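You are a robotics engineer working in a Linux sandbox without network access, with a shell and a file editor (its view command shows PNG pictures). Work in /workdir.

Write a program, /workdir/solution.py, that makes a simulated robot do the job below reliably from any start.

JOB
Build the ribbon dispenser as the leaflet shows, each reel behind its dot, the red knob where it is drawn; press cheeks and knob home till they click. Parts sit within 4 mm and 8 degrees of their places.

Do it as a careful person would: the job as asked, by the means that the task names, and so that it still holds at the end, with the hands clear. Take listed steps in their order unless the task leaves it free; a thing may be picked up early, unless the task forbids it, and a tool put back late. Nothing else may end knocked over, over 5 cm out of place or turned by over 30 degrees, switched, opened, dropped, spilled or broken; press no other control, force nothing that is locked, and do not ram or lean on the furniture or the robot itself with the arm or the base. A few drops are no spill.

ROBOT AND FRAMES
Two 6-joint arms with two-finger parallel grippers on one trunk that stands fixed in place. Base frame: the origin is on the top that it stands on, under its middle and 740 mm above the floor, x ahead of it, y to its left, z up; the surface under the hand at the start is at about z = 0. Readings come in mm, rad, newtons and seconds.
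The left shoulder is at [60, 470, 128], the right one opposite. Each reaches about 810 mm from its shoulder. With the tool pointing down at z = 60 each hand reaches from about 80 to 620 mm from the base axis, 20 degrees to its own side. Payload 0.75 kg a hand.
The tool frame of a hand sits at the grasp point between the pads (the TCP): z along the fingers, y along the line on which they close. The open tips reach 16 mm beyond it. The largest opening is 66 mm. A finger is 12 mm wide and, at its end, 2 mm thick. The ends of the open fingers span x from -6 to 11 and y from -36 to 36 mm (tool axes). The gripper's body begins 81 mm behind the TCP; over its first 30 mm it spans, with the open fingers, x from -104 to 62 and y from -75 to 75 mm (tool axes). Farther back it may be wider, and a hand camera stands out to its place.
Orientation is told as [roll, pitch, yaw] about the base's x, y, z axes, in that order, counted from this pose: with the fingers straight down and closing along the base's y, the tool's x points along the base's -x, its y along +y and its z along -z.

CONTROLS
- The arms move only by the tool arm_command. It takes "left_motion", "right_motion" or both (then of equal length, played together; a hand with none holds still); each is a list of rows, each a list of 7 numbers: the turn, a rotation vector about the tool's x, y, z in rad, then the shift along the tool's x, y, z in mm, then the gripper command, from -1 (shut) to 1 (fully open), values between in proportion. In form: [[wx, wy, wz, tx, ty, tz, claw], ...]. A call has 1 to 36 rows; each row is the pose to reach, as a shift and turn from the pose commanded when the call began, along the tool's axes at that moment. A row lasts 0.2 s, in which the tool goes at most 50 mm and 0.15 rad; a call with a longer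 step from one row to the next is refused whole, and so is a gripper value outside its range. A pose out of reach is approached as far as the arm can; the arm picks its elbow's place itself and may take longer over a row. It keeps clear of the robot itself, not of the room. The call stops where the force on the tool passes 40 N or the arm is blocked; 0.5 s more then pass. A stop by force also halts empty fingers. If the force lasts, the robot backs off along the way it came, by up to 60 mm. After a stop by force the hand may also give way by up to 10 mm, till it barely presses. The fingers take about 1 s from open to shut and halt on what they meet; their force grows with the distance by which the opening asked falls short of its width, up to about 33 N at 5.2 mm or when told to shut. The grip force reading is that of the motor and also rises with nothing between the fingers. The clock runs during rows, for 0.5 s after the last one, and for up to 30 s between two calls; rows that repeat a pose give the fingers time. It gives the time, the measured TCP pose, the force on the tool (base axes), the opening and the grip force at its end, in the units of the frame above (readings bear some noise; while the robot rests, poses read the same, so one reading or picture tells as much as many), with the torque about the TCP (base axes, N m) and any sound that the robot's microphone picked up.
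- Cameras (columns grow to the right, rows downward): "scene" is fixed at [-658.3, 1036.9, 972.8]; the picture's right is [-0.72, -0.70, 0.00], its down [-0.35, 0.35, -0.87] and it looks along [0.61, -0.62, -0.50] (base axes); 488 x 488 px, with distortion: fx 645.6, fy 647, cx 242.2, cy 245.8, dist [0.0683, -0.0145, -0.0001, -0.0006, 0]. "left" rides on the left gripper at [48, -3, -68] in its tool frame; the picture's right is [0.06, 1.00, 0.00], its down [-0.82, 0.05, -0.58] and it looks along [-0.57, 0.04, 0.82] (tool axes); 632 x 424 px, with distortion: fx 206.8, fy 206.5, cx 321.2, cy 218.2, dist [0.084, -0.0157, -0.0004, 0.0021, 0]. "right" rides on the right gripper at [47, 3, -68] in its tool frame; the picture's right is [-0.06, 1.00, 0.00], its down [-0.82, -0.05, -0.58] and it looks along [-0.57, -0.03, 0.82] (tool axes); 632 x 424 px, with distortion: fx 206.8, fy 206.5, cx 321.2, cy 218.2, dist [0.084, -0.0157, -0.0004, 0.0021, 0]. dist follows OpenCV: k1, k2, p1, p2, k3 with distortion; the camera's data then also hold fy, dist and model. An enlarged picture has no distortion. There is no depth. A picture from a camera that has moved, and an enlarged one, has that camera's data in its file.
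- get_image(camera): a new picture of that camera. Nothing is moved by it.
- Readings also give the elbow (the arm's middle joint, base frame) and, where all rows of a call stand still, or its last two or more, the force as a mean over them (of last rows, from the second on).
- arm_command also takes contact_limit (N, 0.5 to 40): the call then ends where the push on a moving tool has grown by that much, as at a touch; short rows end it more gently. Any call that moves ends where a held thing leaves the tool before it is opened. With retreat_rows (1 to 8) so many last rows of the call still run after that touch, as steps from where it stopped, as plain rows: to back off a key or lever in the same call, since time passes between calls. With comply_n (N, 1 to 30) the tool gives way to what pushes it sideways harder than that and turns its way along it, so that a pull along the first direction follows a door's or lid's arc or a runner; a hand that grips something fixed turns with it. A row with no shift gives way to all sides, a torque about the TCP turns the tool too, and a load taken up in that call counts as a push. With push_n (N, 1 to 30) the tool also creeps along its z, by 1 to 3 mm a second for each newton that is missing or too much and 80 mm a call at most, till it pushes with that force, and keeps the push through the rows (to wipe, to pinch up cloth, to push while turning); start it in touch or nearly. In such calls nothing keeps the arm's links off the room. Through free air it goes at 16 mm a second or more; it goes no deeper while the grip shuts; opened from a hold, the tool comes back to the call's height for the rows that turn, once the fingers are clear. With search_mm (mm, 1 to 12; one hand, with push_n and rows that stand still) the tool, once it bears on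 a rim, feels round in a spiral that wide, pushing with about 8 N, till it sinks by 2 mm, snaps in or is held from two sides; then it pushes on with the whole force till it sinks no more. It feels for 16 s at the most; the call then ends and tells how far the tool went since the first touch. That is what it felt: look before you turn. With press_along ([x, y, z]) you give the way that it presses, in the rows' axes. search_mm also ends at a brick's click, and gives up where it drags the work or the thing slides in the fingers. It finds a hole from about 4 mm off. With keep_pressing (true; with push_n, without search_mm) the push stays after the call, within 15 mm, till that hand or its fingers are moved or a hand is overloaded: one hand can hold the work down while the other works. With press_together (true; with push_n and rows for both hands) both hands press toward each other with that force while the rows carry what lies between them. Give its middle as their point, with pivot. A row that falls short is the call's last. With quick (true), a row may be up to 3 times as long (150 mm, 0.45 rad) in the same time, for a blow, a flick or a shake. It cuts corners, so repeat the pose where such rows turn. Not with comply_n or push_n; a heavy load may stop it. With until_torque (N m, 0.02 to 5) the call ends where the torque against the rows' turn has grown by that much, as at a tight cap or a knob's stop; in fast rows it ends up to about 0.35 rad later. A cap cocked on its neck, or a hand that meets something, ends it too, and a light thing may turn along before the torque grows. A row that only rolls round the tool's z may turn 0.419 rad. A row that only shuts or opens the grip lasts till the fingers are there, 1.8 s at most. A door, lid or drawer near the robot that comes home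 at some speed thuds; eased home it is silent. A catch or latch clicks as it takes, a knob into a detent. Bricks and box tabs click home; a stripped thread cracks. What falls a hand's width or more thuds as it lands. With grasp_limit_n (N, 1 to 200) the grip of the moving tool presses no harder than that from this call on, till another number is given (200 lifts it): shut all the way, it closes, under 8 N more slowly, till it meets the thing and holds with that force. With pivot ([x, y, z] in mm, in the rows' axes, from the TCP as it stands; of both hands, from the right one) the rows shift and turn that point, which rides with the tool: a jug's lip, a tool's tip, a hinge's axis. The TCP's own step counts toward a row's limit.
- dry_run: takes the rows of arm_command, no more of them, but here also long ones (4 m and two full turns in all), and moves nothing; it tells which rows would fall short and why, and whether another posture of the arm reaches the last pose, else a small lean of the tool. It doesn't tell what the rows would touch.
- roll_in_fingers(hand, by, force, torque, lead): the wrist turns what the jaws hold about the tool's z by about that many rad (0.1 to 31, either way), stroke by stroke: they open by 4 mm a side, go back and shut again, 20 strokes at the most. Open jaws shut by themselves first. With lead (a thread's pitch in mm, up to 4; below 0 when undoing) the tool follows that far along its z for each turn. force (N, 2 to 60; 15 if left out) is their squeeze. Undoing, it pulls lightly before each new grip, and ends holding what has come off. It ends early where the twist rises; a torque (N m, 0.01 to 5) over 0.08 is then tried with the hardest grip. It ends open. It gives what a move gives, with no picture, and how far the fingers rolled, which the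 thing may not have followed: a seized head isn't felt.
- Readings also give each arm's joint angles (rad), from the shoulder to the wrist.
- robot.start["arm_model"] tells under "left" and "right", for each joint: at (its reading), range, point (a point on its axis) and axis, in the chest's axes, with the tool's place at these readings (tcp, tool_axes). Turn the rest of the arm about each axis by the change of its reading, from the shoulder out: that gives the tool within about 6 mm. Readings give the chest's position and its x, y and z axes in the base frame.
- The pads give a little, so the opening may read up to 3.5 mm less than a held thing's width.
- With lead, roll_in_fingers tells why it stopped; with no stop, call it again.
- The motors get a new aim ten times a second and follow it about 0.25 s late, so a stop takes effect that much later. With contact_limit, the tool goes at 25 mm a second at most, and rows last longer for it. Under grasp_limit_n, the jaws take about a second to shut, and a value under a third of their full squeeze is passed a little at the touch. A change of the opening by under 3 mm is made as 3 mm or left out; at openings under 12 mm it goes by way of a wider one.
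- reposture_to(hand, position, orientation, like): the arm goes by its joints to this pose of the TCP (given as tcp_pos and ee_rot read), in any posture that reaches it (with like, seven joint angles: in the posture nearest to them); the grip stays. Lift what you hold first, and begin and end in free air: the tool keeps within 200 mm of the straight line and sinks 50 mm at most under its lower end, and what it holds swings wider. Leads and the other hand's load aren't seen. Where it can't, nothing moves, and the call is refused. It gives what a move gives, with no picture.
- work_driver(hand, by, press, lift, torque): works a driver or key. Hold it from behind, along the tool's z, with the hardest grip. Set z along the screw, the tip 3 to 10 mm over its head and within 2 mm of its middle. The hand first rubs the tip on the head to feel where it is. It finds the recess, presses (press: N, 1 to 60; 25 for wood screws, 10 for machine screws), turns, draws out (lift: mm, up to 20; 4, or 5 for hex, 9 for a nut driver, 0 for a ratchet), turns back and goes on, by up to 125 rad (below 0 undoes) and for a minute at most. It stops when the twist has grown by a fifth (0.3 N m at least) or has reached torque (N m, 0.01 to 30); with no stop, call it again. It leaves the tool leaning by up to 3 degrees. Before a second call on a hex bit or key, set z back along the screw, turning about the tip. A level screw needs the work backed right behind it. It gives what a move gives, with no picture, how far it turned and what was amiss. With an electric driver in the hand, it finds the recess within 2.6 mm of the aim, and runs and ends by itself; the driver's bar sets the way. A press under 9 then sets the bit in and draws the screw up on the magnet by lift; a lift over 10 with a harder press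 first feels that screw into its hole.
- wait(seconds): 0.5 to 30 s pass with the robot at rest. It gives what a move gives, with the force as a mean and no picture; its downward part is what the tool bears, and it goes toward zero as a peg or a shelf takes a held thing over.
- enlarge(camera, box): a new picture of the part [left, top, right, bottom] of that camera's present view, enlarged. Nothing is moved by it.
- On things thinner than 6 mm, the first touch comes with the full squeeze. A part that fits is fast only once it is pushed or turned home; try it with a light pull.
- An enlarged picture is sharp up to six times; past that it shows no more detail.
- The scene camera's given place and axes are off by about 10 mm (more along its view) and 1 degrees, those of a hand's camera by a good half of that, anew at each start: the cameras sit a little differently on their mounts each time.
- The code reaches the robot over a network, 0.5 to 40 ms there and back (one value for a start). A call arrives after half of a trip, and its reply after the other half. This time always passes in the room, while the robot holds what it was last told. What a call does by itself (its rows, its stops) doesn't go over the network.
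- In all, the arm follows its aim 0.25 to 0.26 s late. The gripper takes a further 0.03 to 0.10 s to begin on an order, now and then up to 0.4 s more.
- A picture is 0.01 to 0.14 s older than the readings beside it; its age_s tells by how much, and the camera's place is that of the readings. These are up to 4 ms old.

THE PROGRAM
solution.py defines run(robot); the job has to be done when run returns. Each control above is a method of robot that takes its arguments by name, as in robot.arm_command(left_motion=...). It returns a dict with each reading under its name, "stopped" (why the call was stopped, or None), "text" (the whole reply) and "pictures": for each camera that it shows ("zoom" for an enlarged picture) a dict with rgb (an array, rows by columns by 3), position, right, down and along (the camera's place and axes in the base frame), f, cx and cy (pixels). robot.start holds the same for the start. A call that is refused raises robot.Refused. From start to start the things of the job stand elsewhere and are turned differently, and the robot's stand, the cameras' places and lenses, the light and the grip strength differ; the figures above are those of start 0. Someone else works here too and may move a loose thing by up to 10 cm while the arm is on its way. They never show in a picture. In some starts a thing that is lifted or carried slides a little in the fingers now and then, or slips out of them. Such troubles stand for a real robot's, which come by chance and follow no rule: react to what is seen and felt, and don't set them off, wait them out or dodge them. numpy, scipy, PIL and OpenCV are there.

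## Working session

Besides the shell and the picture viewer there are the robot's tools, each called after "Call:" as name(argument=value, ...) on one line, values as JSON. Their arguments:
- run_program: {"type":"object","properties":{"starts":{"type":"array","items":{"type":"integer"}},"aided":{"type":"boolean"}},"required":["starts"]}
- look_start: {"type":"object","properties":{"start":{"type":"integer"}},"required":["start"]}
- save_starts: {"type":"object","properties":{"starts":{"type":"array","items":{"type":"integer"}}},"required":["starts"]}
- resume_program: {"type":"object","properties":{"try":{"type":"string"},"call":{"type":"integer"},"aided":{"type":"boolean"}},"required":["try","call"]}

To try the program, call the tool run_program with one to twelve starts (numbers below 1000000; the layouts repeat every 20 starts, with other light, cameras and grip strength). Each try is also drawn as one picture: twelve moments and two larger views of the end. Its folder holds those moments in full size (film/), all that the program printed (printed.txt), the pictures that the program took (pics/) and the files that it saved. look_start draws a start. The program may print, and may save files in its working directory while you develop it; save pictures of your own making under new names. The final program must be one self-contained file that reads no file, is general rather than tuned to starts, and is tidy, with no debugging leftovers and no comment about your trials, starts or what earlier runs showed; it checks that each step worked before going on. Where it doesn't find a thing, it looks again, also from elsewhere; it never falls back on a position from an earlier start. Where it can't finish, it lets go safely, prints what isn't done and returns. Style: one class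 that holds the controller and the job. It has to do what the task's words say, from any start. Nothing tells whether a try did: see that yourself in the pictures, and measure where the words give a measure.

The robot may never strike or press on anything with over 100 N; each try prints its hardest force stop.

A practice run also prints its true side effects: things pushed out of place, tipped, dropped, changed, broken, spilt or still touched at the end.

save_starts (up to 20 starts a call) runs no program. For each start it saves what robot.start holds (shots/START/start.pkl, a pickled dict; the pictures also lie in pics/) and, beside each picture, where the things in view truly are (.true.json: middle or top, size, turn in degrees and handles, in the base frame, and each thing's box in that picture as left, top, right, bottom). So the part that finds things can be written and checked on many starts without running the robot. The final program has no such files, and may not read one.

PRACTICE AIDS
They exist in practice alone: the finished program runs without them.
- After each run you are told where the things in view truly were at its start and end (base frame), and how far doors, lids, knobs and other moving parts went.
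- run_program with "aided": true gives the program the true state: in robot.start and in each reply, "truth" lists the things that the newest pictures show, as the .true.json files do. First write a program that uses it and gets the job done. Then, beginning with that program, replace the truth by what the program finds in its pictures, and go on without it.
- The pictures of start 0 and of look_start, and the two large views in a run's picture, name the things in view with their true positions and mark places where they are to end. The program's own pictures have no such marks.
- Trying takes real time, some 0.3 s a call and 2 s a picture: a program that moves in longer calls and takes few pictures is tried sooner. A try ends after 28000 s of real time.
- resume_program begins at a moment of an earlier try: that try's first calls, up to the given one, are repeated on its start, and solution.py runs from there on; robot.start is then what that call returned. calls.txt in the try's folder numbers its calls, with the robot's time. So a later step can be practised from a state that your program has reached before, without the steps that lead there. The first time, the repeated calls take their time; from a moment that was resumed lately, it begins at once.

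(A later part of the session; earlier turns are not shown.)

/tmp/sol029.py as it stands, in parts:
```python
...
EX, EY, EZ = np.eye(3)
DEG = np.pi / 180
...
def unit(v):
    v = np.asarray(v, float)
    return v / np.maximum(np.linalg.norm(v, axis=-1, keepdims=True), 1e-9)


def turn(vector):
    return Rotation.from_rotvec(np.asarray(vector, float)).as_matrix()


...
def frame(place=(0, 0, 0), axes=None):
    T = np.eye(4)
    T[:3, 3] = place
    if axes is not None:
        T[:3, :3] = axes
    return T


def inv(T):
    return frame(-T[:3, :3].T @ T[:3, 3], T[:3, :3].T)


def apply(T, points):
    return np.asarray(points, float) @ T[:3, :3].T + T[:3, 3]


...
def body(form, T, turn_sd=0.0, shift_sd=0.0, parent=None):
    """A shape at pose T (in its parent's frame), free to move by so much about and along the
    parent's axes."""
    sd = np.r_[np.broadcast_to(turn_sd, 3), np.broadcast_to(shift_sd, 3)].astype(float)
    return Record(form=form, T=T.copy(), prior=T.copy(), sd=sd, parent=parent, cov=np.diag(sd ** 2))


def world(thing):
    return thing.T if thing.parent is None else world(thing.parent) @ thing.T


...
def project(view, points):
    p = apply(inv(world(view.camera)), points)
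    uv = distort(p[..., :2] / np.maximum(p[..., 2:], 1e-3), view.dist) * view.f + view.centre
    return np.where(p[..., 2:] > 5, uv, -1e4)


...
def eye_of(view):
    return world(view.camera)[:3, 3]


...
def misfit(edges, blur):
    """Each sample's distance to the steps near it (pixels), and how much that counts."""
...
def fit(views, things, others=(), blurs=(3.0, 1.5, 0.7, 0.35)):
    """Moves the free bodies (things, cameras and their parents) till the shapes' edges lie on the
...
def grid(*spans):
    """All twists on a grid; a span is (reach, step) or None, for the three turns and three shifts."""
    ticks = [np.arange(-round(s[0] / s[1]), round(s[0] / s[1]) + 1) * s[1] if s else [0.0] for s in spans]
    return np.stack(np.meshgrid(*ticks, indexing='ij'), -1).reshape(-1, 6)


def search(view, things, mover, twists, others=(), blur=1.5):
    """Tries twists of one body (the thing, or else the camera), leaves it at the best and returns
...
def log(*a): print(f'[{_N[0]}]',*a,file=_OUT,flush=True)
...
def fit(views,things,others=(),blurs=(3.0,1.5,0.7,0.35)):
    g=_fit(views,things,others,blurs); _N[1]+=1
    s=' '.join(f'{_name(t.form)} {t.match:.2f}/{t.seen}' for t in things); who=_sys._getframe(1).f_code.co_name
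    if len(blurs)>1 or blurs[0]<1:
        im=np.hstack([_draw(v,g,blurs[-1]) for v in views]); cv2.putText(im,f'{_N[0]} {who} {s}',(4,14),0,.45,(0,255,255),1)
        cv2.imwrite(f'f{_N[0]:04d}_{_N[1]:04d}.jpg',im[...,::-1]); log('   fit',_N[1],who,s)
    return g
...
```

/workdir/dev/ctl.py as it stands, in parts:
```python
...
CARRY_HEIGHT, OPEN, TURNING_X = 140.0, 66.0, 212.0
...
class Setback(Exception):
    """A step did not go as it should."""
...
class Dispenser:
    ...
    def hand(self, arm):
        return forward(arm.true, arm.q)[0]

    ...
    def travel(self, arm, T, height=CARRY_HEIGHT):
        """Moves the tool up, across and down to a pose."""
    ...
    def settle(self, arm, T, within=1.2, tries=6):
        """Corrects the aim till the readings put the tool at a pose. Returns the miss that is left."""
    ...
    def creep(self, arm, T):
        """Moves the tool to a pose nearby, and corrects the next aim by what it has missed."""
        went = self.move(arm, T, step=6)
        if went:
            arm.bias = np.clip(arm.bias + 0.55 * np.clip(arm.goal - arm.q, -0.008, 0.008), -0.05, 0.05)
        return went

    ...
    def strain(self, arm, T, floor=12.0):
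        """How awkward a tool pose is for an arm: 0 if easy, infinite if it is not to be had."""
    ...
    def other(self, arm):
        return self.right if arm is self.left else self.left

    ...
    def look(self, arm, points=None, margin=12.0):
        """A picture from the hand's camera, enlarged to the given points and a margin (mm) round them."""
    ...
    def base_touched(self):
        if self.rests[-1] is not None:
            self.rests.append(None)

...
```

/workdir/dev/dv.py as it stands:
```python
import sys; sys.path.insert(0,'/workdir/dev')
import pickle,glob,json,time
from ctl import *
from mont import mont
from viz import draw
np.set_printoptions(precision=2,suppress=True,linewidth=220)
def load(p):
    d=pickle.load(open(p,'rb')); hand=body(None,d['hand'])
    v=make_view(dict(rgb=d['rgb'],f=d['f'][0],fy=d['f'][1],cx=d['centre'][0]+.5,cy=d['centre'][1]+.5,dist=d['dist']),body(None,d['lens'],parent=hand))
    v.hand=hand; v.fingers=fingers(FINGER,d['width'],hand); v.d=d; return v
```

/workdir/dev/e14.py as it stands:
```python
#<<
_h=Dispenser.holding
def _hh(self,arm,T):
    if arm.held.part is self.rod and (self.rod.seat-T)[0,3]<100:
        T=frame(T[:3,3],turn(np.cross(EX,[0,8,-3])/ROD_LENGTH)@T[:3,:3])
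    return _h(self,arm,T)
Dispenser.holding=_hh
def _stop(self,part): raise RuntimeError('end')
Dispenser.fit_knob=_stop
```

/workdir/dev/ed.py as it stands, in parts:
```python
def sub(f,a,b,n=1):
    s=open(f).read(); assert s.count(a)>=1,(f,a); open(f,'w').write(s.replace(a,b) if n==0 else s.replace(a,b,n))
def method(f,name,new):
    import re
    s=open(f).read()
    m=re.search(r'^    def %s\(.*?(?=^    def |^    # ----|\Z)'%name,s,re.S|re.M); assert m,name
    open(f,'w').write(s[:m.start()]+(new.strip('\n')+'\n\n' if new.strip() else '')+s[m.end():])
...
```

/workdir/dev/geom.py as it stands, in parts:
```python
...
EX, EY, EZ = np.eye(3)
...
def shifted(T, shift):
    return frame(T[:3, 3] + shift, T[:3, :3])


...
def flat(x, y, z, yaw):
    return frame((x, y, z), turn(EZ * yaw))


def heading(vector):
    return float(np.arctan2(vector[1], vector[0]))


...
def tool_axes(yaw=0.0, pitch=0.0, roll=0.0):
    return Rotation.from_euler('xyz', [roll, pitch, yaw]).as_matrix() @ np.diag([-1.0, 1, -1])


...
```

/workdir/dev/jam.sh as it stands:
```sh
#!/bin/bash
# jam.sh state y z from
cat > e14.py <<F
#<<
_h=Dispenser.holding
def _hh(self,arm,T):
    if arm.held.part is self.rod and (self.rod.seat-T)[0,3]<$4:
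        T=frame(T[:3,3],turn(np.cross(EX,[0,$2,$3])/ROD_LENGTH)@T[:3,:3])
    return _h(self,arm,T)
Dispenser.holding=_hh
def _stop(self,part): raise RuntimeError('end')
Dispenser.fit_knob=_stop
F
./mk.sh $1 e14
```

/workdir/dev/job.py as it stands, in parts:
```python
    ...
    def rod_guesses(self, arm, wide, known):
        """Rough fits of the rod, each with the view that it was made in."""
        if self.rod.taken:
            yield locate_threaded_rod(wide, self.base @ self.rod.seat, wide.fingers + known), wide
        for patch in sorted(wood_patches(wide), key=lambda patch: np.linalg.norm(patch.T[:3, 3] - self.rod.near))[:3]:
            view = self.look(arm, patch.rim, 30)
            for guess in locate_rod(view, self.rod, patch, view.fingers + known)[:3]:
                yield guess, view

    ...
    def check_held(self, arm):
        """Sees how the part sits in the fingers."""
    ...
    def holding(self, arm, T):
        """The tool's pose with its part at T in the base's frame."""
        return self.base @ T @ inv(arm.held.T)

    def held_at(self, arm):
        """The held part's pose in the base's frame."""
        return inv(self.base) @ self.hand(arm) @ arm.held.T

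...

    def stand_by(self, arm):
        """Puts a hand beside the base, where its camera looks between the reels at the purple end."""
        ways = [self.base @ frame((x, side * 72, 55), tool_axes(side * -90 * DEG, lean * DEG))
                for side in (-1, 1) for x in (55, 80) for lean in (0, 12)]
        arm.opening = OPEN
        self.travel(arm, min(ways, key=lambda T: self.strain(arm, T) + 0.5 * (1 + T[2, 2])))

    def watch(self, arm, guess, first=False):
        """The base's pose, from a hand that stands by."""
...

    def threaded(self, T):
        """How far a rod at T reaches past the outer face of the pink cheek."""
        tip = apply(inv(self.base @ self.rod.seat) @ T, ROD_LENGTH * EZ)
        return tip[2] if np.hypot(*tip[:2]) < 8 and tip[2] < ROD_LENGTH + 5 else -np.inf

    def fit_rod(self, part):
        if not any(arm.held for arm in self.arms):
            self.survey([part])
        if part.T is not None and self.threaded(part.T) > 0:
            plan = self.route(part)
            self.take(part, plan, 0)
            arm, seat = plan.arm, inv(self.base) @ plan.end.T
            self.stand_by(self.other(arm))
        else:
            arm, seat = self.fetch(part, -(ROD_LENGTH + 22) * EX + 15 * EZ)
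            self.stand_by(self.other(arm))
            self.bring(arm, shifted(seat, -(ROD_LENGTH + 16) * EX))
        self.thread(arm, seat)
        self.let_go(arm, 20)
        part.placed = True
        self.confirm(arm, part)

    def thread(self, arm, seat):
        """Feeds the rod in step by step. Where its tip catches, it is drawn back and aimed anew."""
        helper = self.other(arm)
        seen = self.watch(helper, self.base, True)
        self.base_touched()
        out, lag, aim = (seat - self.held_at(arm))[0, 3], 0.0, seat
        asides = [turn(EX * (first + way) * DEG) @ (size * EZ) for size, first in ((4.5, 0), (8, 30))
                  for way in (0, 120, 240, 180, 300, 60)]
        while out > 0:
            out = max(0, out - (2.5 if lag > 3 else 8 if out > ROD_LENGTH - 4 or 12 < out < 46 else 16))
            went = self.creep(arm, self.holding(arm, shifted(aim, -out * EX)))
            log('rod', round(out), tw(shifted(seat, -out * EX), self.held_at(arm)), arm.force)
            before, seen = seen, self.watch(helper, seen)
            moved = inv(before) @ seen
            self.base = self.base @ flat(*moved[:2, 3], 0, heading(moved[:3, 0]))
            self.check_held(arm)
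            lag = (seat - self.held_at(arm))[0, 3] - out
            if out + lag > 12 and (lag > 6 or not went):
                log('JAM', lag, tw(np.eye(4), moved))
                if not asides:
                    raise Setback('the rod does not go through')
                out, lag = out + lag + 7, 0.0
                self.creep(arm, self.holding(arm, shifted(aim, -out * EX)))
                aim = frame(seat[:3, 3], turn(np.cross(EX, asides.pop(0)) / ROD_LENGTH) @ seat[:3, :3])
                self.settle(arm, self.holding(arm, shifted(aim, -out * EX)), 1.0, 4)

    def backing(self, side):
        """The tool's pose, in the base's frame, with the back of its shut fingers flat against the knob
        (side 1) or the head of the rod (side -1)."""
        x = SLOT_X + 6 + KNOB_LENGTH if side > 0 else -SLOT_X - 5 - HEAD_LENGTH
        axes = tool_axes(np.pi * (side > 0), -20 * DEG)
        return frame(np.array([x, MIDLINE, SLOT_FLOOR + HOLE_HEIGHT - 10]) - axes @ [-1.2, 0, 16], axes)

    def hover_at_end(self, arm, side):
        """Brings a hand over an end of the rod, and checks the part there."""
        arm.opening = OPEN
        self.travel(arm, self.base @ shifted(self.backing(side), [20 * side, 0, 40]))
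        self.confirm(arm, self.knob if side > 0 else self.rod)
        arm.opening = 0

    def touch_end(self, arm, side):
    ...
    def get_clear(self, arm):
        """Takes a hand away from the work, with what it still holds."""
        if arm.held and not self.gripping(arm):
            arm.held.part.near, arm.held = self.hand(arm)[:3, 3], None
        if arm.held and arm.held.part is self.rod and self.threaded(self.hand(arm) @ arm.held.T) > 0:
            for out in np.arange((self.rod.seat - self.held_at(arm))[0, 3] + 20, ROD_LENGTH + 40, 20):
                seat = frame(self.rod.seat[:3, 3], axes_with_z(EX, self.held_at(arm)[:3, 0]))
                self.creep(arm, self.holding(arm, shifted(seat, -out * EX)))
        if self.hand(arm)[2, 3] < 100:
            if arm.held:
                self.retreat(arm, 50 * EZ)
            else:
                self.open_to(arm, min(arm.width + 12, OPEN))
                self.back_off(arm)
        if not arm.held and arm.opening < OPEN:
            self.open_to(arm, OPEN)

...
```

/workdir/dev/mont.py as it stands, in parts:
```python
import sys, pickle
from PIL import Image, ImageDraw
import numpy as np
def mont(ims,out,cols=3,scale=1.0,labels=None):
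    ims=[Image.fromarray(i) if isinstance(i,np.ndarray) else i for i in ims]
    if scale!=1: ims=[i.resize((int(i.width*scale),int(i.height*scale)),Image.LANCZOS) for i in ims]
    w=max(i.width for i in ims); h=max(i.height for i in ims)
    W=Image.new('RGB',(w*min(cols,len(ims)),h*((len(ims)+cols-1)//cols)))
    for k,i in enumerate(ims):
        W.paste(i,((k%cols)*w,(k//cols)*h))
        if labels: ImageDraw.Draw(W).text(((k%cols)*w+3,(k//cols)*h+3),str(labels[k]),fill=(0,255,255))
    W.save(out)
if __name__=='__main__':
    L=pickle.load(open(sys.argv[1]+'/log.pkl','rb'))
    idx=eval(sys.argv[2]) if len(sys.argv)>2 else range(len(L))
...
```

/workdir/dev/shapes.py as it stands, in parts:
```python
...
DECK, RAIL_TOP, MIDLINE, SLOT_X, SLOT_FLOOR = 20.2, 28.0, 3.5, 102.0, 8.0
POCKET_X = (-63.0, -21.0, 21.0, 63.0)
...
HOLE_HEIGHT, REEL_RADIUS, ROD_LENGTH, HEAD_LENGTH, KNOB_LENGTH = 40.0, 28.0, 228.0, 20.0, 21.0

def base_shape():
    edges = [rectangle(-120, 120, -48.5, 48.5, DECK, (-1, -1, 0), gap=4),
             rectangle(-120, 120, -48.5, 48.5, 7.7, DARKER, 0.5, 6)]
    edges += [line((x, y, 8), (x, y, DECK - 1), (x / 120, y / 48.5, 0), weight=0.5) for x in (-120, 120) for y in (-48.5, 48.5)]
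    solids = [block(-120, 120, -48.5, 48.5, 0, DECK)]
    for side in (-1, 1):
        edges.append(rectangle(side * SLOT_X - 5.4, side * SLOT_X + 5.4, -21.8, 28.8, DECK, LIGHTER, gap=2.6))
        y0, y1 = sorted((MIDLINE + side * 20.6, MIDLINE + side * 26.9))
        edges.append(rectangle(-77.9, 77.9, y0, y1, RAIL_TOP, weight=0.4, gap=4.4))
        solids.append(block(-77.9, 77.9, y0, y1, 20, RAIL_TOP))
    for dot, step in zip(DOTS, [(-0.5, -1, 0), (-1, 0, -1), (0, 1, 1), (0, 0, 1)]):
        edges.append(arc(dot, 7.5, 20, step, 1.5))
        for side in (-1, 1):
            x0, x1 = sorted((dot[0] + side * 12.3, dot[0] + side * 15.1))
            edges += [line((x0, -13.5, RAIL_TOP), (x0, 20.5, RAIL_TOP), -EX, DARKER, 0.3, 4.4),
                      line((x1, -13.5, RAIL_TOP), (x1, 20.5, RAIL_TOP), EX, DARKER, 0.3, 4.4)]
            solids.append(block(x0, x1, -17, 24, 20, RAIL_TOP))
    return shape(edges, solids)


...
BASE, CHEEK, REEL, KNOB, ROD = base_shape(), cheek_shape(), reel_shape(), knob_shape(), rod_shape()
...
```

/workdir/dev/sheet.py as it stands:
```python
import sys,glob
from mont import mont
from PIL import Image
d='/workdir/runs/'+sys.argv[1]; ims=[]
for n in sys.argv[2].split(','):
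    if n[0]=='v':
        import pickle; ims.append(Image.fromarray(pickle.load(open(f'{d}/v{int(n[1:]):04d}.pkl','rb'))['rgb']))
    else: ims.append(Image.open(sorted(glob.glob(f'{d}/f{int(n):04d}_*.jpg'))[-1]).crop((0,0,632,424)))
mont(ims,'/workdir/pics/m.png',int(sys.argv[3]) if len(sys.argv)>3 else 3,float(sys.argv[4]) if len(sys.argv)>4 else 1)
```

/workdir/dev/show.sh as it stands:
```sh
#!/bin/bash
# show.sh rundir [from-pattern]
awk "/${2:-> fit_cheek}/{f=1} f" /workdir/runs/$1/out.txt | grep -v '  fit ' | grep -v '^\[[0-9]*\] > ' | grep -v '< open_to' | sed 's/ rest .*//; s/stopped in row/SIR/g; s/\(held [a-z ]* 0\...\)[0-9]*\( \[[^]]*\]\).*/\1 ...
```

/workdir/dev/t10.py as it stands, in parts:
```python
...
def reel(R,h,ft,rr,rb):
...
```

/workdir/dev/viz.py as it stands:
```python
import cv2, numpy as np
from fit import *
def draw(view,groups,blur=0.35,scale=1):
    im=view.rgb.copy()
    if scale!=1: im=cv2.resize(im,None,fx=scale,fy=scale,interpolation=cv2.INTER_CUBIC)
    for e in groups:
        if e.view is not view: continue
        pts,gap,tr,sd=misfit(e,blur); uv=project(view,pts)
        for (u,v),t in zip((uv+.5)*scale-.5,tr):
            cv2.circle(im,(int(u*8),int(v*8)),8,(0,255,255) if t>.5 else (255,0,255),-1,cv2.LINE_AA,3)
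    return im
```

View /workdir/pics/m.png

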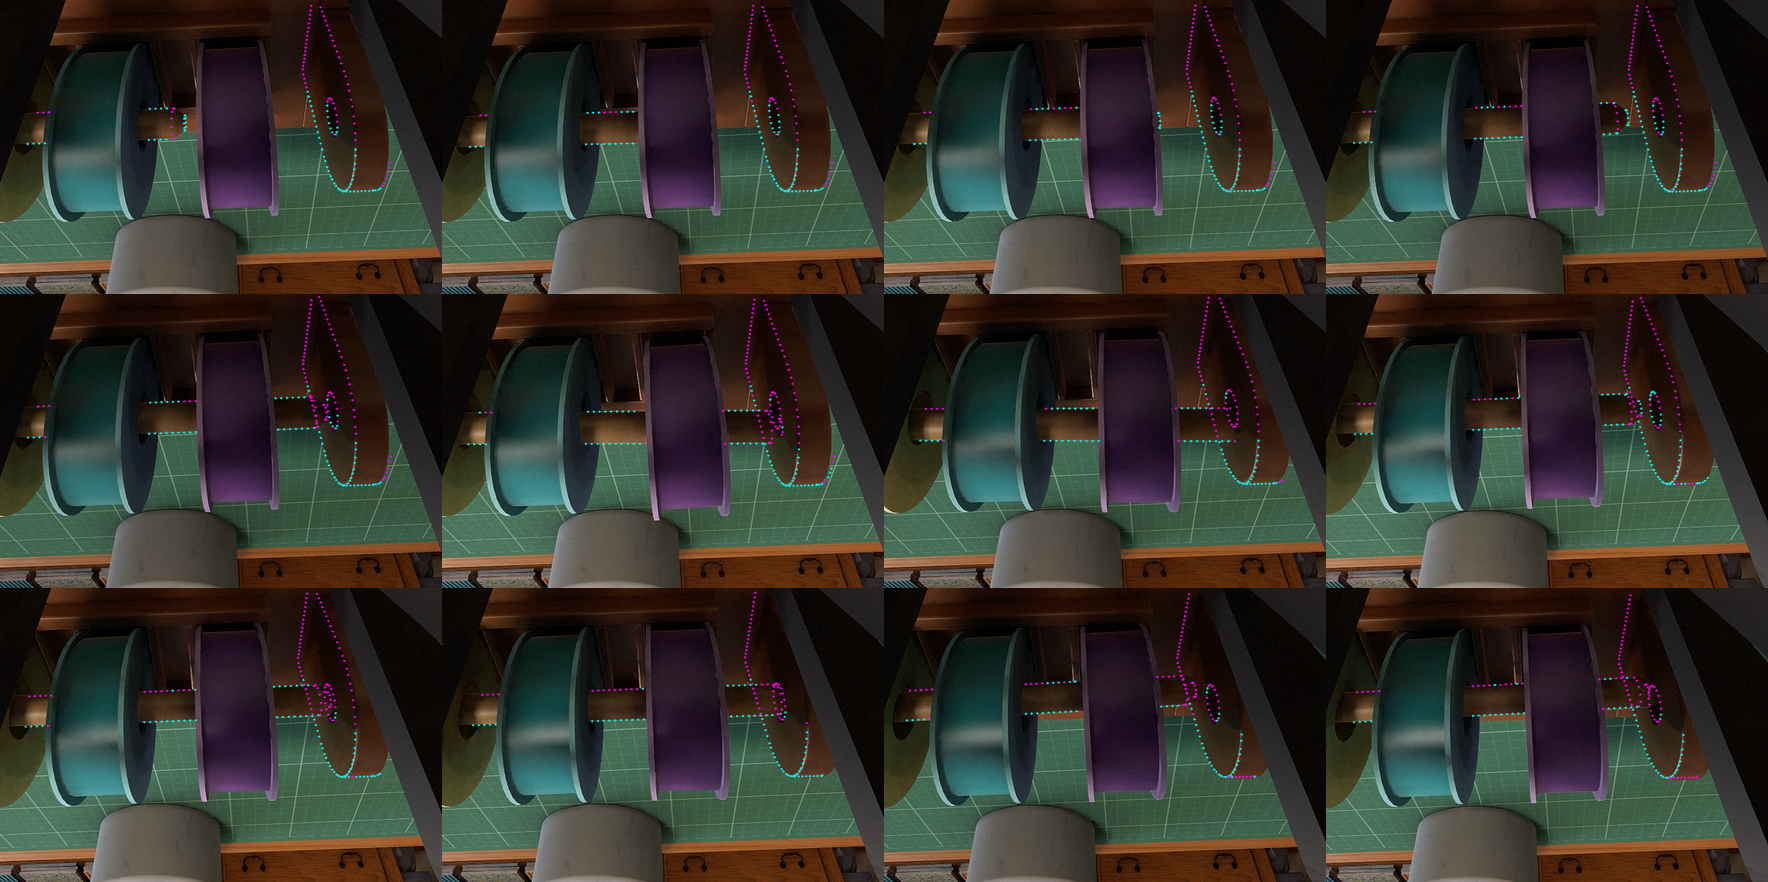

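```bash
cd /workdir/dev && cat > t41.py <<'E'
from dv import *
from PIL import Image
def on_axle(x): return frame((x, MIDLINE, SLOT_FLOOR + HOLE_HEIGHT), turn(EY * 90 * DEG))
CH=frame((SLOT_X,MIDLINE,SLOT_FLOOR)); RS=[on_axle(x) for x in POCKET_X]; SEAT=on_axle(-SLOT_X-5)
def one(p,show=None,gain=True):
    v=load(p); guess=v.d['base']; first=True
    held=inv(guess)@v.d['held'][0][1]; out=(SEAT-held)[0,3]
    if out>40: return
    if gain: v.lab*=np.clip(40/np.median(v.lab[...,0]),1,3)
    base = body(BASE, np.eye(4), np.array([0.4 * first, 0.4 * first, 1.5]) * DEG, (4, 4, 1.5 * first), body(None, guess))
    things = [base,body(CHEEK,CH,parent=base)] + [body(REEL, T, parent=base) for T in RS[2:]]
    search(v, things, base, grid(None, None, None, (18, 1), (4, 1), None), v.fingers, 1.0)
    fit([v], things, v.fingers, (1.5, 0.7, 0.35))
    B=body(None,world(base))
    others=v.fingers+[body(t.form,world(t)) for t in things[::2]+things[3:]]+[body(REEL,B.T@RS[1])]
    across=unit(np.cross(apply(inv(B.T),eye_of(v))-SEAT[:3,3],EX)); across*=np.sign(across[2])
    pivot=body(None,frame((-SLOT_X,MIDLINE,48)),(0,1.5*DEG,1.5*DEG),0,B)
    rod=body(ROD,frame((-5-out,0,0),SEAT[:3,:3]),0,(2,0,0),pivot)
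    cheek=body(CHEEK,CH,0,1.0,B)
    tw=np.arange(-7,7.1,0.5)[:,None]*np.r_[np.cross(EX,across)/204,0,0,0]
    sc=search(v,[rod],pivot,tw,others+[cheek],0.7)
    g=fit([v],[rod,cheek],others,(0.7,0.35))
    off=across@(204*pivot.T[:3,0]); c=across@(cheek.T-CH)[:3,3]
    if show is not None:
        im=np.clip(v.rgb.astype(float)*2,0,255).astype(np.uint8)
        for e in g:
            pts,gap,tr,sd=misfit(e,0.35)
            for (a,b),t in zip(project(v,pts),tr): cv2.circle(im,(int(a*8),int(b*8)),8,(0,255,255) if t>.5 else (255,0,255),-1,cv2.LINE_AA,3)
        show.append(Image.fromarray(im))
    return out,off-c,rod.match,c,sc,np.median(v.lab[...,0])
if __name__=='__main__':
  for d in sys.argv[1:]:
    s='';show=[]
    for p in sorted(glob.glob(f'/workdir/runs/{d}/v*.pkl')):
        if pickle.load(open(p,'rb'))['who']!='watch': continue
        r=one(p,show)
        if r: s+=f' {r[0]:.0f}:{r[1]:+.1f}({r[2]:.1f}/{r[3]:+.1f})'
    print(d,s)
  mont(show[:12],'/workdir/pics/m.png',4,0.6)
E
python3 t41.py 029_start60 029_start61 029_start62 029_start64 029_start65 029_start67 029_start68 029_start69 031_start63 029_start63 033_start63
```

```text
029_start60  37:+3.2(0.8/+0.1) 28:+3.5(0.9/+0.0) 21:+2.0(1.0/+0.0) 12:+0.7(1.0/+0.0) 1:+0.7(1.0/+0.0)
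029_start61  37:+0.9(0.8/+1.0) 29:+1.0(0.9/+1.0) 20:-0.1(0.9/+1.0) 12:+0.1(0.9/+1.0) 5:+0.0(0.9/+1.0) -0:-0.2(0.9/+1.0)
029_start62  37:+4.4(0.6/+0.9) 28:+0.2(0.9/+0.8) 21:+3.2(0.9/+0.9) 12:+0.2(1.0/+0.8) 5:+0.5(1.0/+0.9) -2:+0.8(0.9/+0.9)
029_start64  35:+3.1(0.8/+0.3) 29:+0.6(0.9/+1.1) 20:+1.8(1.0/+0.4) 13:+1.7(1.0/+0.3) 4:+1.5(0.9/+0.5) 1:+1.5(0.8/+0.4)
029_start65  36:+0.9(0.6/+0.3) 29:+1.3(0.8/+0.2) 21:-0.1(0.9/+0.2) 12:+0.3(1.0/+0.3) 4:-0.1(1.0/+0.2) 3:-0.1(1.0/+0.2)
029_start67  36:+1.8(0.9/+0.2) 28:+2.8(0.8/+0.2) 19:+0.7(1.0/+0.2) 13:+1.0(1.0/+0.1) 2:+1.3(0.9/+0.1)
029_start68  36:+2.4(0.6/+0.3) 29:+2.2(0.8/+0.1) 21:-0.2(1.0/+0.4) 12:+0.2(1.0/+0.4) 4:+0.7(0.8/+0.4) 2:-0.0(0.9/+0.5)
029_start69  36:+0.8(1.0/+0.8) 27:+3.8(0.9/+0.8) 20:+1.2(1.0/+0.7) 12:+0.4(1.0/+0.7) -1:+0.9(1.0/+0.7)
031_start63  34:+2.5(0.9/+0.0) 26:+1.8(0.8/+0.1) 20:+0.4(0.9/+0.0) 14:+0.3(1.0/-0.0) 8:+0.3(1.0/+0.0) 0:+0.3(1.0/+0.0)
029_start63  36:-0.3(0.9/+0.1) 27:+0.1(0.9/+0.1) 24:+5.0(0.8/+0.0) 19:+4.9(1.0/-0.0) 31:-1.2(0.8/+0.3) 24:-1.5(0.8/+0.3) 21:-1.5(0.8/+0.6) 29:-5.5(0.9/+0.7) 25:-5.1(0.8/+0.7) 20:-5.0(0.9/+0.6) 29:-2.5(0.9/+0.6) 24:-2.0(0.8/+0.7) 22:-2.0(0.8/+0.7) 8:-1.0(0.9/+0.0)
033_start63  37:-0.5(0.6/+0.3) 29:+7.3(0.7/-0.4) 24:+6.7(0.9/-0.2) 25:+6.8(0.9/-0.3) 27:+4.7(0.5/+0.3) 24:-3.3(0.5/+0.5) 25:+5.5(0.9/-0.3) 25:+5.3(0.9/-0.1) 27:+6.4(0.9/-0.0) 24:+3.5(0.9/-0.1) 26:+4.3(0.9/-0.1) 25:+4.5(0.8/-0.1) 25:+4.0(0.8/-0.1) 26:-3.6(0.6/+0.1) 24:+6.7(0.8/-0.0) 27:+1.8(0.9/-0.2) 24:+6.8(0.8/-0.1) 25:+6.9(0.9/-0.2) 28:+7.3(0.8/+0.0) 24:+7.1(0.9/+0.1) 24:+7.1(0.9/+0.1) 27:+1.4(0.8/-0.0) 21:+0.1(0.8/-0.0) 16:-0.0(0.9/-0.1) 7:-0.2(0.9/-0.0) 0:-0.3(0.9/-0.0)
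```

View /workdir/pics/m.png

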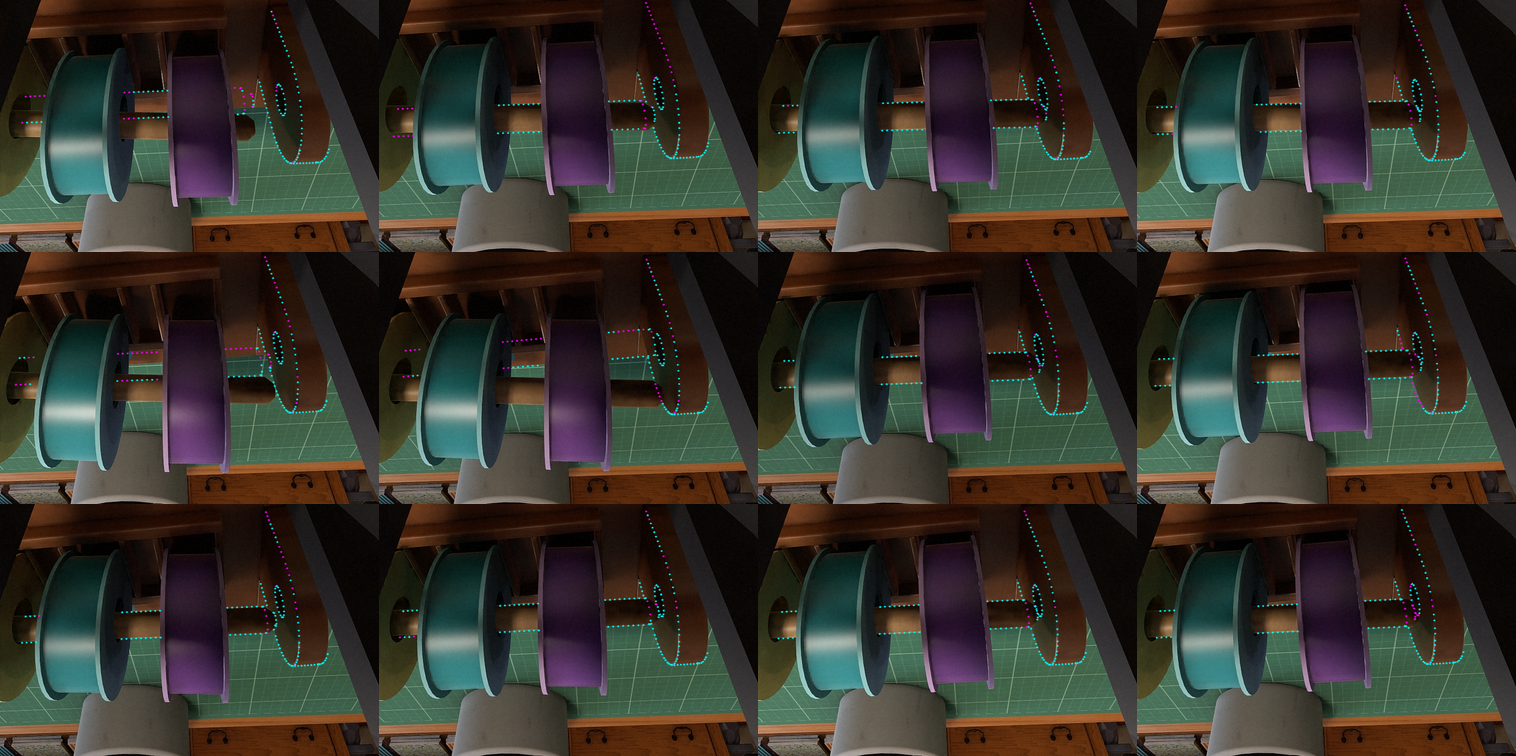

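```bash
cd /workdir/dev && mkdir -p bak5 && cp geom.py kin.py fit.py shapes.py find.py grips.py ctl.py job.py bak5/ && cat ed.py && python3 - <<'E'
from ed import *
method('job.py','stand_by','''    def stand_by(self, arm, above=False):
        """Puts a hand where its camera looks between the reels at the purple end, from the side or from above."""
        y, z = (-16, 108) if above else (72, 55)
        ways = [self.base @ frame((x, side * y, z), tool_axes(side * -90 * DEG, lean * DEG))
                for side in (-1, 1) for x in (55, 80) for lean in (0, 12)]
        arm.opening = OPEN
        self.travel(arm, min(ways, key=lambda T: self.strain(arm, T) + 0.5 * (1 + T[2, 2])))
''')
method('job.py','watch','''    def watch(self, arm, out, before=None):
        """Looks at the purple end from a hand that stands by, with the rod so far out. Gives the base's pose, the
        way across the rod that this view can tell, and how far the tip is seen off the hole that way."""
        guess, fresh = (before.base, 0) if before else (self.base, 1)
        view = self.look(arm, apply(guess, [(x, y, z) for x in (-10, 125) for y, z in ((-48, 20), (3, 65))]), 0)
        view.lab *= np.clip(40 / np.median(view.lab[..., 0]), 1, 3)
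        base = body(BASE, np.eye(4), np.array([0.4 * fresh, 0.4 * fresh, 1.5]) * DEG, (4, 4, 1.5 * fresh), body(None, guess))
        things = [base] + [body(part.form, part.seat, parent=base) for part in self.cheeks[1:] + self.reels[2:]]
        search(view, things, base, grid(None, None, None, (18, 1), (4, 1), None), view.fingers, 1.0)
        fit([view], things, view.fingers, (1.5, 0.7, 0.35))
        base = body(BASE, world(base))
        across, off = unit(np.cross(apply(inv(base.T), eye_of(view)) - PINK_HOLE, EX)), 0.0
        if 21 < out < 40:
            pivot = body(None, frame(PINK_HOLE), (0, 1.5 * DEG, 1.5 * DEG), 0, base)
            rod = body(ROD, shifted(self.rod.seat, -out * EX - PINK_HOLE), 0, (2, 0, 0), pivot)
            cheek = body(CHEEK, self.cheeks[1].seat, 0, 1.0, base)
            others = view.fingers + [base] + [body(REEL, reel.seat, parent=base) for reel in self.reels]
            swings = np.arange(-14, 14.1, 0.5)[:, None] * np.r_[np.cross(EX, across) / (2 * SLOT_X), 0, 0, 0]
            search(view, [rod], pivot, swings, others + [cheek], 0.7)
            fit([view], [rod, cheek], others, (0.7, 0.35))
            if rod.match > 0.7:
                off = across @ (2 * SLOT_X * pivot.T[:3, 0] - (cheek.T - cheek.prior)[:3, 3])
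            log('tip', round(out), round(rod.match, 2), rod.seen, across * off)
        return Record(base=base.T, across=across, off=off)
''')
method('job.py','threaded','''    def threaded(self, T):
        """Whether a rod at T is in or at the hole of the pink cheek."""
        hole = apply(inv(T) @ self.base, PINK_HOLE)
        return np.hypot(*hole[:2]) < 16 and 0 < hole[2] < ROD_LENGTH + 10
''')
sub('job.py','if part.T is not None and self.threaded(part.T) > 0:','if part.T is not None and self.threaded(part.T):')
method('job.py','thread','''    def thread(self, arm, seat):
        """Feeds the rod in step by step, while the other hand watches the base and the tip. Where the tip
        catches, it is drawn back and aimed anew."""
        helper, (entry, tip) = self.other(arm), np.zeros((2, 3))
        asides = [turn(EX * way * DEG) @ (size * EZ) for size in (2.0, 4.0) for way in (0, 120, 240, 180, 300, 60)]

        def aim():
            line_up = frame(PINK_HOLE + entry + 0.6 * EZ, turn(np.cross(EX, tip) / (2 * SLOT_X)))
            return self.holding(arm, line_up @ shifted(seat, -out * EX - PINK_HOLE))

        out, lag = (seat - self.held_at(arm))[0, 3], 0.0
        seen = self.watch(helper, out)
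        self.base_touched()
        while out > 0:
            out = max(0, out - (2.5 if lag > 3 else 4 if 20 < out < 36 else 8 if out > ROD_LENGTH - 4 or 12 < out < 52 else 16))
            went = self.creep(arm, aim())
            log('rod', round(out), tw(shifted(seat, -out * EX), self.held_at(arm)), arm.force)
            before, seen = seen, self.watch(helper, out + lag, seen)
            moved = inv(before.base) @ seen.base
            self.base = self.base @ flat(*moved[:2, 3], 0, heading(moved[:3, 0]))
            self.check_held(arm)
            lag = (seat - self.held_at(arm))[0, 3] - out
            if out + lag > 12 and (lag > 6 or not went):
                log('JAM', lag, tw(np.eye(4), moved))
                if not asides:
                    raise Setback('the rod does not go through')
                out, lag, aside = out + lag + 8, 0.0, asides.pop(0)
                self.creep(arm, aim())
                if out > ROD_LENGTH - 20:
                    entry = aside
                else:
                    seen, miss = self.sight_tip(helper, out)
                    tip = np.clip(tip - miss if np.linalg.norm(miss) > 1.5 else tip + aside, -10, 10)
                self.settle(arm, aim(), 1.0, 4)
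            elif lag < 3:
                tip = np.clip(tip - 0.6 * seen.off * seen.across, -10, 10)

    def sight_tip(self, arm, out):
        """Looks at the rod's tip from above and from the side. Returns the last look and the tip's miss."""
        looks = []
        for above in (True, False):
            self.stand_by(arm, above)
            looks.append(self.watch(arm, out))
        ways, offs = np.array([look.across for look in looks]), [look.off for look in looks]
        return looks[-1], np.linalg.solve(ways.T @ ways + 0.03 * np.eye(3), ways.T @ offs)
''')
sub('job.py',"self.threaded(self.hand(arm) @ arm.held.T) > 0:","self.threaded(self.hand(arm) @ arm.held.T):")
sub('shapes.py',"\n\n\ndef base_shape","\nPINK_HOLE = np.array([-SLOT_X, MIDLINE, SLOT_FLOOR + HOLE_HEIGHT])\n\n\ndef base_shape")
E
./jam.sh 029_start63/state0312.pk 8 -3 100
```

```text
def sub(f,a,b,n=1):
    s=open(f).read(); assert s.count(a)>=1,(f,a); open(f,'w').write(s.replace(a,b) if n==0 else s.replace(a,b,n))
def method(f,name,new):
    import re
    s=open(f).read()
    m=re.search(r'^    def %s\(.*?(?=^    def |^    # ----|\Z)'%name,s,re.S|re.M); assert m,name
    open(f,'w').write(s[:m.start()]+(new.strip('\n')+'\n\n' if new.strip() else '')+s[m.end():])
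def func(f,name,new):
    import re
    s=open(f).read()
    m=re.search(r'^def %s\(.*?(?=^\S|\Z)'%name,s,re.S|re.M); assert m,name
    open(f,'w').write(s[:m.start()]+(new.strip('\n')+'\n\n\n' if new.strip() else '')+s[m.end():])
```

Call:
resume_program(try="029_start63", call=312)

```text
start 63: the program ran to its end; ended at 749 s after 154 calls; force stops 0; side effects: none; picture: runs/035_start63/film.png
truly, at the start (base frame, mm): dispenser base middle [235.0, -66.0, 14.0], turned -124.0 degrees; satin reel middle [421.0, -168.0, 36.0], turned -180.0 degrees; satin reel middle [421.0, -56.0, 36.0], turned -180.0 degrees; satin reel middle [421.0, -224.0, 36.0], turned -180.0 degrees; satin reel middle [421.0, -112.0, 36.0], turned -180.0 degrees; dispenser rod middle [382.0, 192.0, 27.0], turned 0.0 degrees; end cheek middle [461.0, 171.0, 39.0], turned -90.0 degrees; end cheek middle [460.0, 96.0, 39.0], turned -90.0 degrees; rod knob middle [463.0, 207.0, 19.0], turned 154.0 degrees; parts board middle [428.0, 191.0, 14.0], turned -90.0 degrees; reel rack middle [420.0, -140.0, 8.0], turned -90.0 degrees; dispenser leaflet middle [631.0, -3.0, 133.0], turned -92.0 degrees; teal t-shirt middle [330.0, 573.0, 36.0], its own corners (two of the hem, then the upper outer ends) [[335.0, 494.0, 5.0], [327.0, 566.0, 5.0], [429.0, 622.0, 5.0], [254.0, 518.0, 5.0]], the middle of its top edge [353.0, 657.0, 9.0], 20% lying open; washing tub middle [340.0, 570.0, 35.0], turned 0.0 degrees
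truly, at the end (base frame, mm): dispenser base middle [241.0, 2.0, 14.0], turned -92.0 degrees; satin reel middle [246.0, 66.0, 48.0], turned -2.0 degrees; satin reel middle [246.0, 24.0, 48.0], turned 178.0 degrees; satin reel middle [243.0, -20.0, 48.0], turned 178.0 degrees; satin reel middle [243.0, -60.0, 48.0], turned 178.0 degrees; dispenser rod middle [245.0, 6.0, 47.0], turned -2.0 degrees; end cheek middle [248.0, 104.0, 39.0], turned -92.0 degrees; end cheek middle [241.0, -100.0, 39.0], turned -92.0 degrees; rod knob middle [463.0, 207.0, 19.0], turned 154.0 degrees; reel rack middle [420.0, -140.0, 8.0], turned -90.0 degrees; parts board middle [428.0, 191.0, 14.0], turned -90.0 degrees; dispenser leaflet middle [631.0, -3.0, 133.0], turned -92.0 degrees
FAILED
```

```bash
cd /workdir/dev && ./show.sh 035_start63 'rod 76' 150 | grep 'rod\|JAM\|tip\|settle' | head -70; python3 sheet.py 035_start63 $(grep '\] tip' ../runs/035_start63/out.txt | sed 's/\[\([0-9]*\)\].*/\1/' | head -8 | paste -sd,) 4 0.6
```

```text
[381] rod 76 [-0.15 0.91 1.66 -0.34 -2.06 0.25] [-2.9 1.4 -0.4]
[383] held rod 0.95 [ 0.04 -0.65 0.12 -0.01 0.01 -0.15]
[384] rod 60 [ 0.13 0.77 1.68 0.18 -1.99 -0.58] [-3.1 1.2 -0.8]
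[386] held rod 0.94 [ 0.02 -0.38 0.06 -0.02 -0.03 0.02]
[387] rod 44 [-0.26 0.89 1.72 0.72 -0.86 -0.37] [-2.2 1.6 -0.7]
[389] held rod 0.95 [ 0.04 -0.5 0.15 -0.01 -0.02 -0.13]
[390] rod 36 [ 0.01 0.96 1.93 0.15 -1.77 -0.04] [-2.6 0.4 -0.8]
[391] tip 36 0.72 46 [ 0. 2.24 -3.49]
[392] held rod 0.92 [ 0.01 -0.1 0.04 0.02 0.01 -0.03]
[393] rod 32 [-0.26 0.63 1.65 -0.89 -2.32 -0.47] [-5.7 1.5 -0.1]
[394] tip 33 0.86 49 [ 0. 1.65 -2.59]
[395] held rod 0.91 [ 0.01 -0.11 0.02 -0.04 -0.03 -0. ]
[396] rod 28 [ 0.04 -0.05 1.26 -1.04 1.04 -0.05] [-3.7 2.1 -1.9]
[397] tip 29 0.75 51 [ 0. 0.98 -1.54]
[398] held rod 0.92 [-0. 0.08 -0. 0.02 0.02 0.01]
[399] rod 24 [-0.01 -0.26 1.34 -1.18 0.51 -1.01] [-3.4 4.2 0. ]
[400] tip 25 0.78 54 [ 0. 0.32 -0.5 ]
[401] held rod 0.93 [-0. 0.04 -0.01 -0. 0.02 0.07]
[402] rod 20 [-0.12 -0.22 1.2 -4.59 0.72 -1.17] [-5.2 9.6 3. ]
[403] tip 22 0.92 53 [ 0. 0.39 -0.6 ]
[404] held rod 0.92 [ 0. 0. 0.01 0.03 -0.02 0. ]
[404] JAM 6.308658687646201 [-0. 0. -0.16 0.62 -0.1 0. ]
[408] tip 34 0.83 48 [-0. 6.08 1.88]
[411] tip 34 0.73 44 [ 0. 0.75 -1.1 ]
[415] < settle left 1.64 [-0.34 0.08 -0.1 -0.45 -1.43 0.56]
[416] rod 30 [-0.02 0.32 -0.33 -2.35 1.33 0.11] [-2.9 1.4 0.2]
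[417] tip 30 0.81 47 [ 0. 2.19 -3.22]
[418] held rod 0.93 [-0.02 0.99 -0.07 0.04 0.03 0.08]
[419] rod 27 [-0.02 0.29 -0.43 -1.34 1.85 -0.69] [-3.4 1.5 0.6]
[420] tip 31 0.65 49 [ 0. 0. -0.]
[421] held rod 0.91 [-0. 0.17 -0.01 -0. -0. 0.08]
[422] rod 23 [-0.24 0.28 -0.26 -4.1 1.8 -0.73] [-3.5 1.6 -0.4]
[423] tip 26 0.81 52 [-0. -1.25 1.84]
[424] held rod 0.91 [-0. -0.39 -0.01 -0.02 0.01 -0.07]
[425] rod 21 [-0.24 0.58 -0.32 -3.97 1.66 -1.48] [-4.4 5.4 3.5]
[426] tip 26 0.74 54 [-0. -1.83 2.69]
[427] held rod 0.92 [ 0.01 -0.83 0.02 0.02 -0.01 -0.18]
[428] rod 18 [-0.08 0.44 -0.22 -5.72 2.48 -1.43] [-6.3 10.6 2.8]
[429] tip 23 0.92 50 [-0. -1.92 2.82]
[430] held rod 0.92 [ 0.07 -0.86 0.26 -0.01 -0.06 -0.23]
[430] JAM 7.263853951892116 [-0. -0. -0.15 0.56 0.3 0. ]
[434] tip 34 0.77 48 [-0. 1.96 0.6 ]
[437] tip 34 0.74 46 [-0. -1.82 2.81]
[441] < settle left 0.96 [-0.1 0.12 0.06 0.03 -0.76 0.55]
[442] rod 30 [-0.26 1.36 -0.54 -2.01 1.82 0.56] [-1.6 0.8 -0.6]
[443] tip 30 0.82 50 [ 0. 2.96 -4.56]
[444] held rod 0.94 [-0.08 0.56 -0.29 0.03 0.1 0.03]
[445] rod 27 [-0.13 1.47 -0.66 -2.55 1.67 0.31] [-1.5 1.8 0. ]
[446] tip 30 0.82 50 [ 0. 1.67 -2.57]
[447] held rod 0.94 [-0.02 0.11 -0.05 0.03 -0. -0. ]
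[448] rod 25 [-0.24 1.59 -0.84 -2.1 2.05 -0.09] [-2. 1.3 -1.2]
[449] tip 28 0.75 52 [ 0. 1.22 -1.88]
[450] held rod 0.94 [-0. -0.11 -0.01 -0.01 0. -0.02]
[451] rod 21 [-0.36 0.95 -0.39 -0.99 1.66 -0.28] [-2.5 2.4 -0.5]
[452] tip 24 0.71 56 [ 0. 0.6 -0.92]
[453] held rod 0.9 [-0. 0.03 -0.01 0.04 -0. -0.07]
[454] rod 17 [-0.13 0.87 -0.58 -0.47 1.77 -0.49] [-2.6 2.5 -1.2]
[456] held rod 0.91 [-0.01 0.09 -0.05 -0.03 0.02 0.11]
[457] rod 9 [ 0.15 0.5 -0.62 1.09 1.54 0.9 ] [-0.7 0.5 -1. ]
[459] held rod 0.87 [-0.04 0.33 -0.15 0.05 0.06 -0.02]
[460] rod 0 [ 0.15 0.95 -0.55 -1.49 1.34 1.58] [-1.8 1.2 -2.3]
[462] held rod 0.85 [-0.01 0.24 -0.02 0.03 -0.04 0.02]
[466] seat rod 0.94 0.94 [ 0.01 0.95 -0.38 -0.26 0.74 -0.92]
```

View /workdir/pics/m.png

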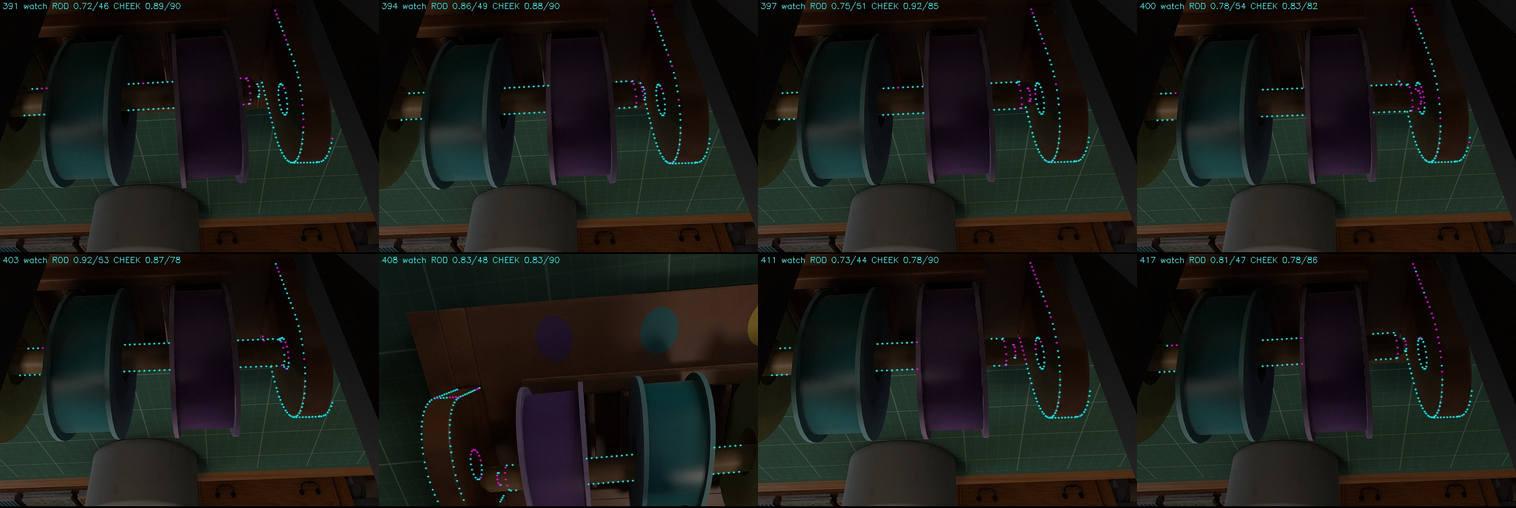

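```bash
cd /workdir/dev && python3 - <<'E'
from ed import *
sub('job.py',"for y, z in ((-48, 20), (3, 65))]), 0)","for y, z in ((-48, 20), (14, 62))]), 0)")
sub('job.py',"""            out = max(0, out - (2.5 if lag > 3 else 4 if 20 < out < 36 else 8 if out > ROD_LENGTH - 4 or 12 < out < 52 else 16))
""","""            stride = 4 if 20 < out < 36 else 8 if 12 < out < 52 or out > ROD_LENGTH - 4 else 16
            out = max(0, out - (2.5 if lag > 3 else 1 if abs(seen.off) > 2 and out < 33 else stride))
""")
E
ls ../runs/029_start6[0249]/state* | awk -F/ '{print $3,$4}' | paste -sd' ' | cut -c1-10; for s in 60 62 64 69; do grep "STATE \['rod" ../runs/029_start$s/out.txt; done; ./jam.sh 029_start63/state0312.pk -7 5 100
```

```text
029_start6
[310] STATE ['rod']
[302] STATE ['rod']
[309] STATE ['rod']
[313] STATE ['rod']
```

Call:
resume_program(try="029_start63", call=312)

```text
start 63: the program ran to its end; ended at 794 s after 183 calls; force stops 0; side effects: none; picture: runs/036_start63/film.png
truly, at the start (base frame, mm): dispenser base middle [235.0, -66.0, 14.0], turned -124.0 degrees; satin reel middle [421.0, -168.0, 36.0], turned -180.0 degrees; satin reel middle [421.0, -56.0, 36.0], turned -180.0 degrees; satin reel middle [421.0, -224.0, 36.0], turned -180.0 degrees; satin reel middle [421.0, -112.0, 36.0], turned -180.0 degrees; dispenser rod middle [382.0, 192.0, 27.0], turned 0.0 degrees; end cheek middle [461.0, 171.0, 39.0], turned -90.0 degrees; end cheek middle [460.0, 96.0, 39.0], turned -90.0 degrees; rod knob middle [463.0, 207.0, 19.0], turned 154.0 degrees; parts board middle [428.0, 191.0, 14.0], turned -90.0 degrees; reel rack middle [420.0, -140.0, 8.0], turned -90.0 degrees; dispenser leaflet middle [631.0, -3.0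, 133.0], turned -92.0 degrees; teal t-shirt middle [330.0, 573.0, 36.0], its own corners (two of the hem, then the upper outer ends) [[335.0, 494.0, 5.0], [327.0, 566.0, 5.0], [429.0, 622.0, 5.0], [254.0, 518.0, 5.0]], the middle of its top edge [353.0, 657.0, 9.0], 20% lying open; washing tub middle [340.0, 570.0, 35.0], turned 0.0 degrees
truly, at the end (base frame, mm): dispenser base middle [235.0, -1.0, 14.0], turned -89.0 degrees; satin reel middle [238.0, 63.0, 48.0], turned 1.0 degrees; satin reel middle [239.0, 20.0, 48.0], turned -180.0 degrees; satin reel middle [240.0, -22.0, 48.0], turned 179.0 degrees; satin reel middle [241.0, -63.0, 48.0], turned -179.0 degrees; dispenser rod middle [240.0, 2.0, 47.0], turned 1.0 degrees; end cheek middle [237.0, 101.0, 39.0], turned -89.0 degrees; end cheek middle [241.0, -103.0, 39.0], turned -89.0 degrees; rod knob middle [463.0, 207.0, 19.0], turned 154.0 degrees; reel rack middle [420.0, -140.0, 8.0], turned -90.0 degrees; parts board middle [428.0, 191.0, 14.0], turned -90.0 degrees; dispenser leaflet middle [631.0, -3.0, 133.0], turned -92.0 degrees
FAILED
```

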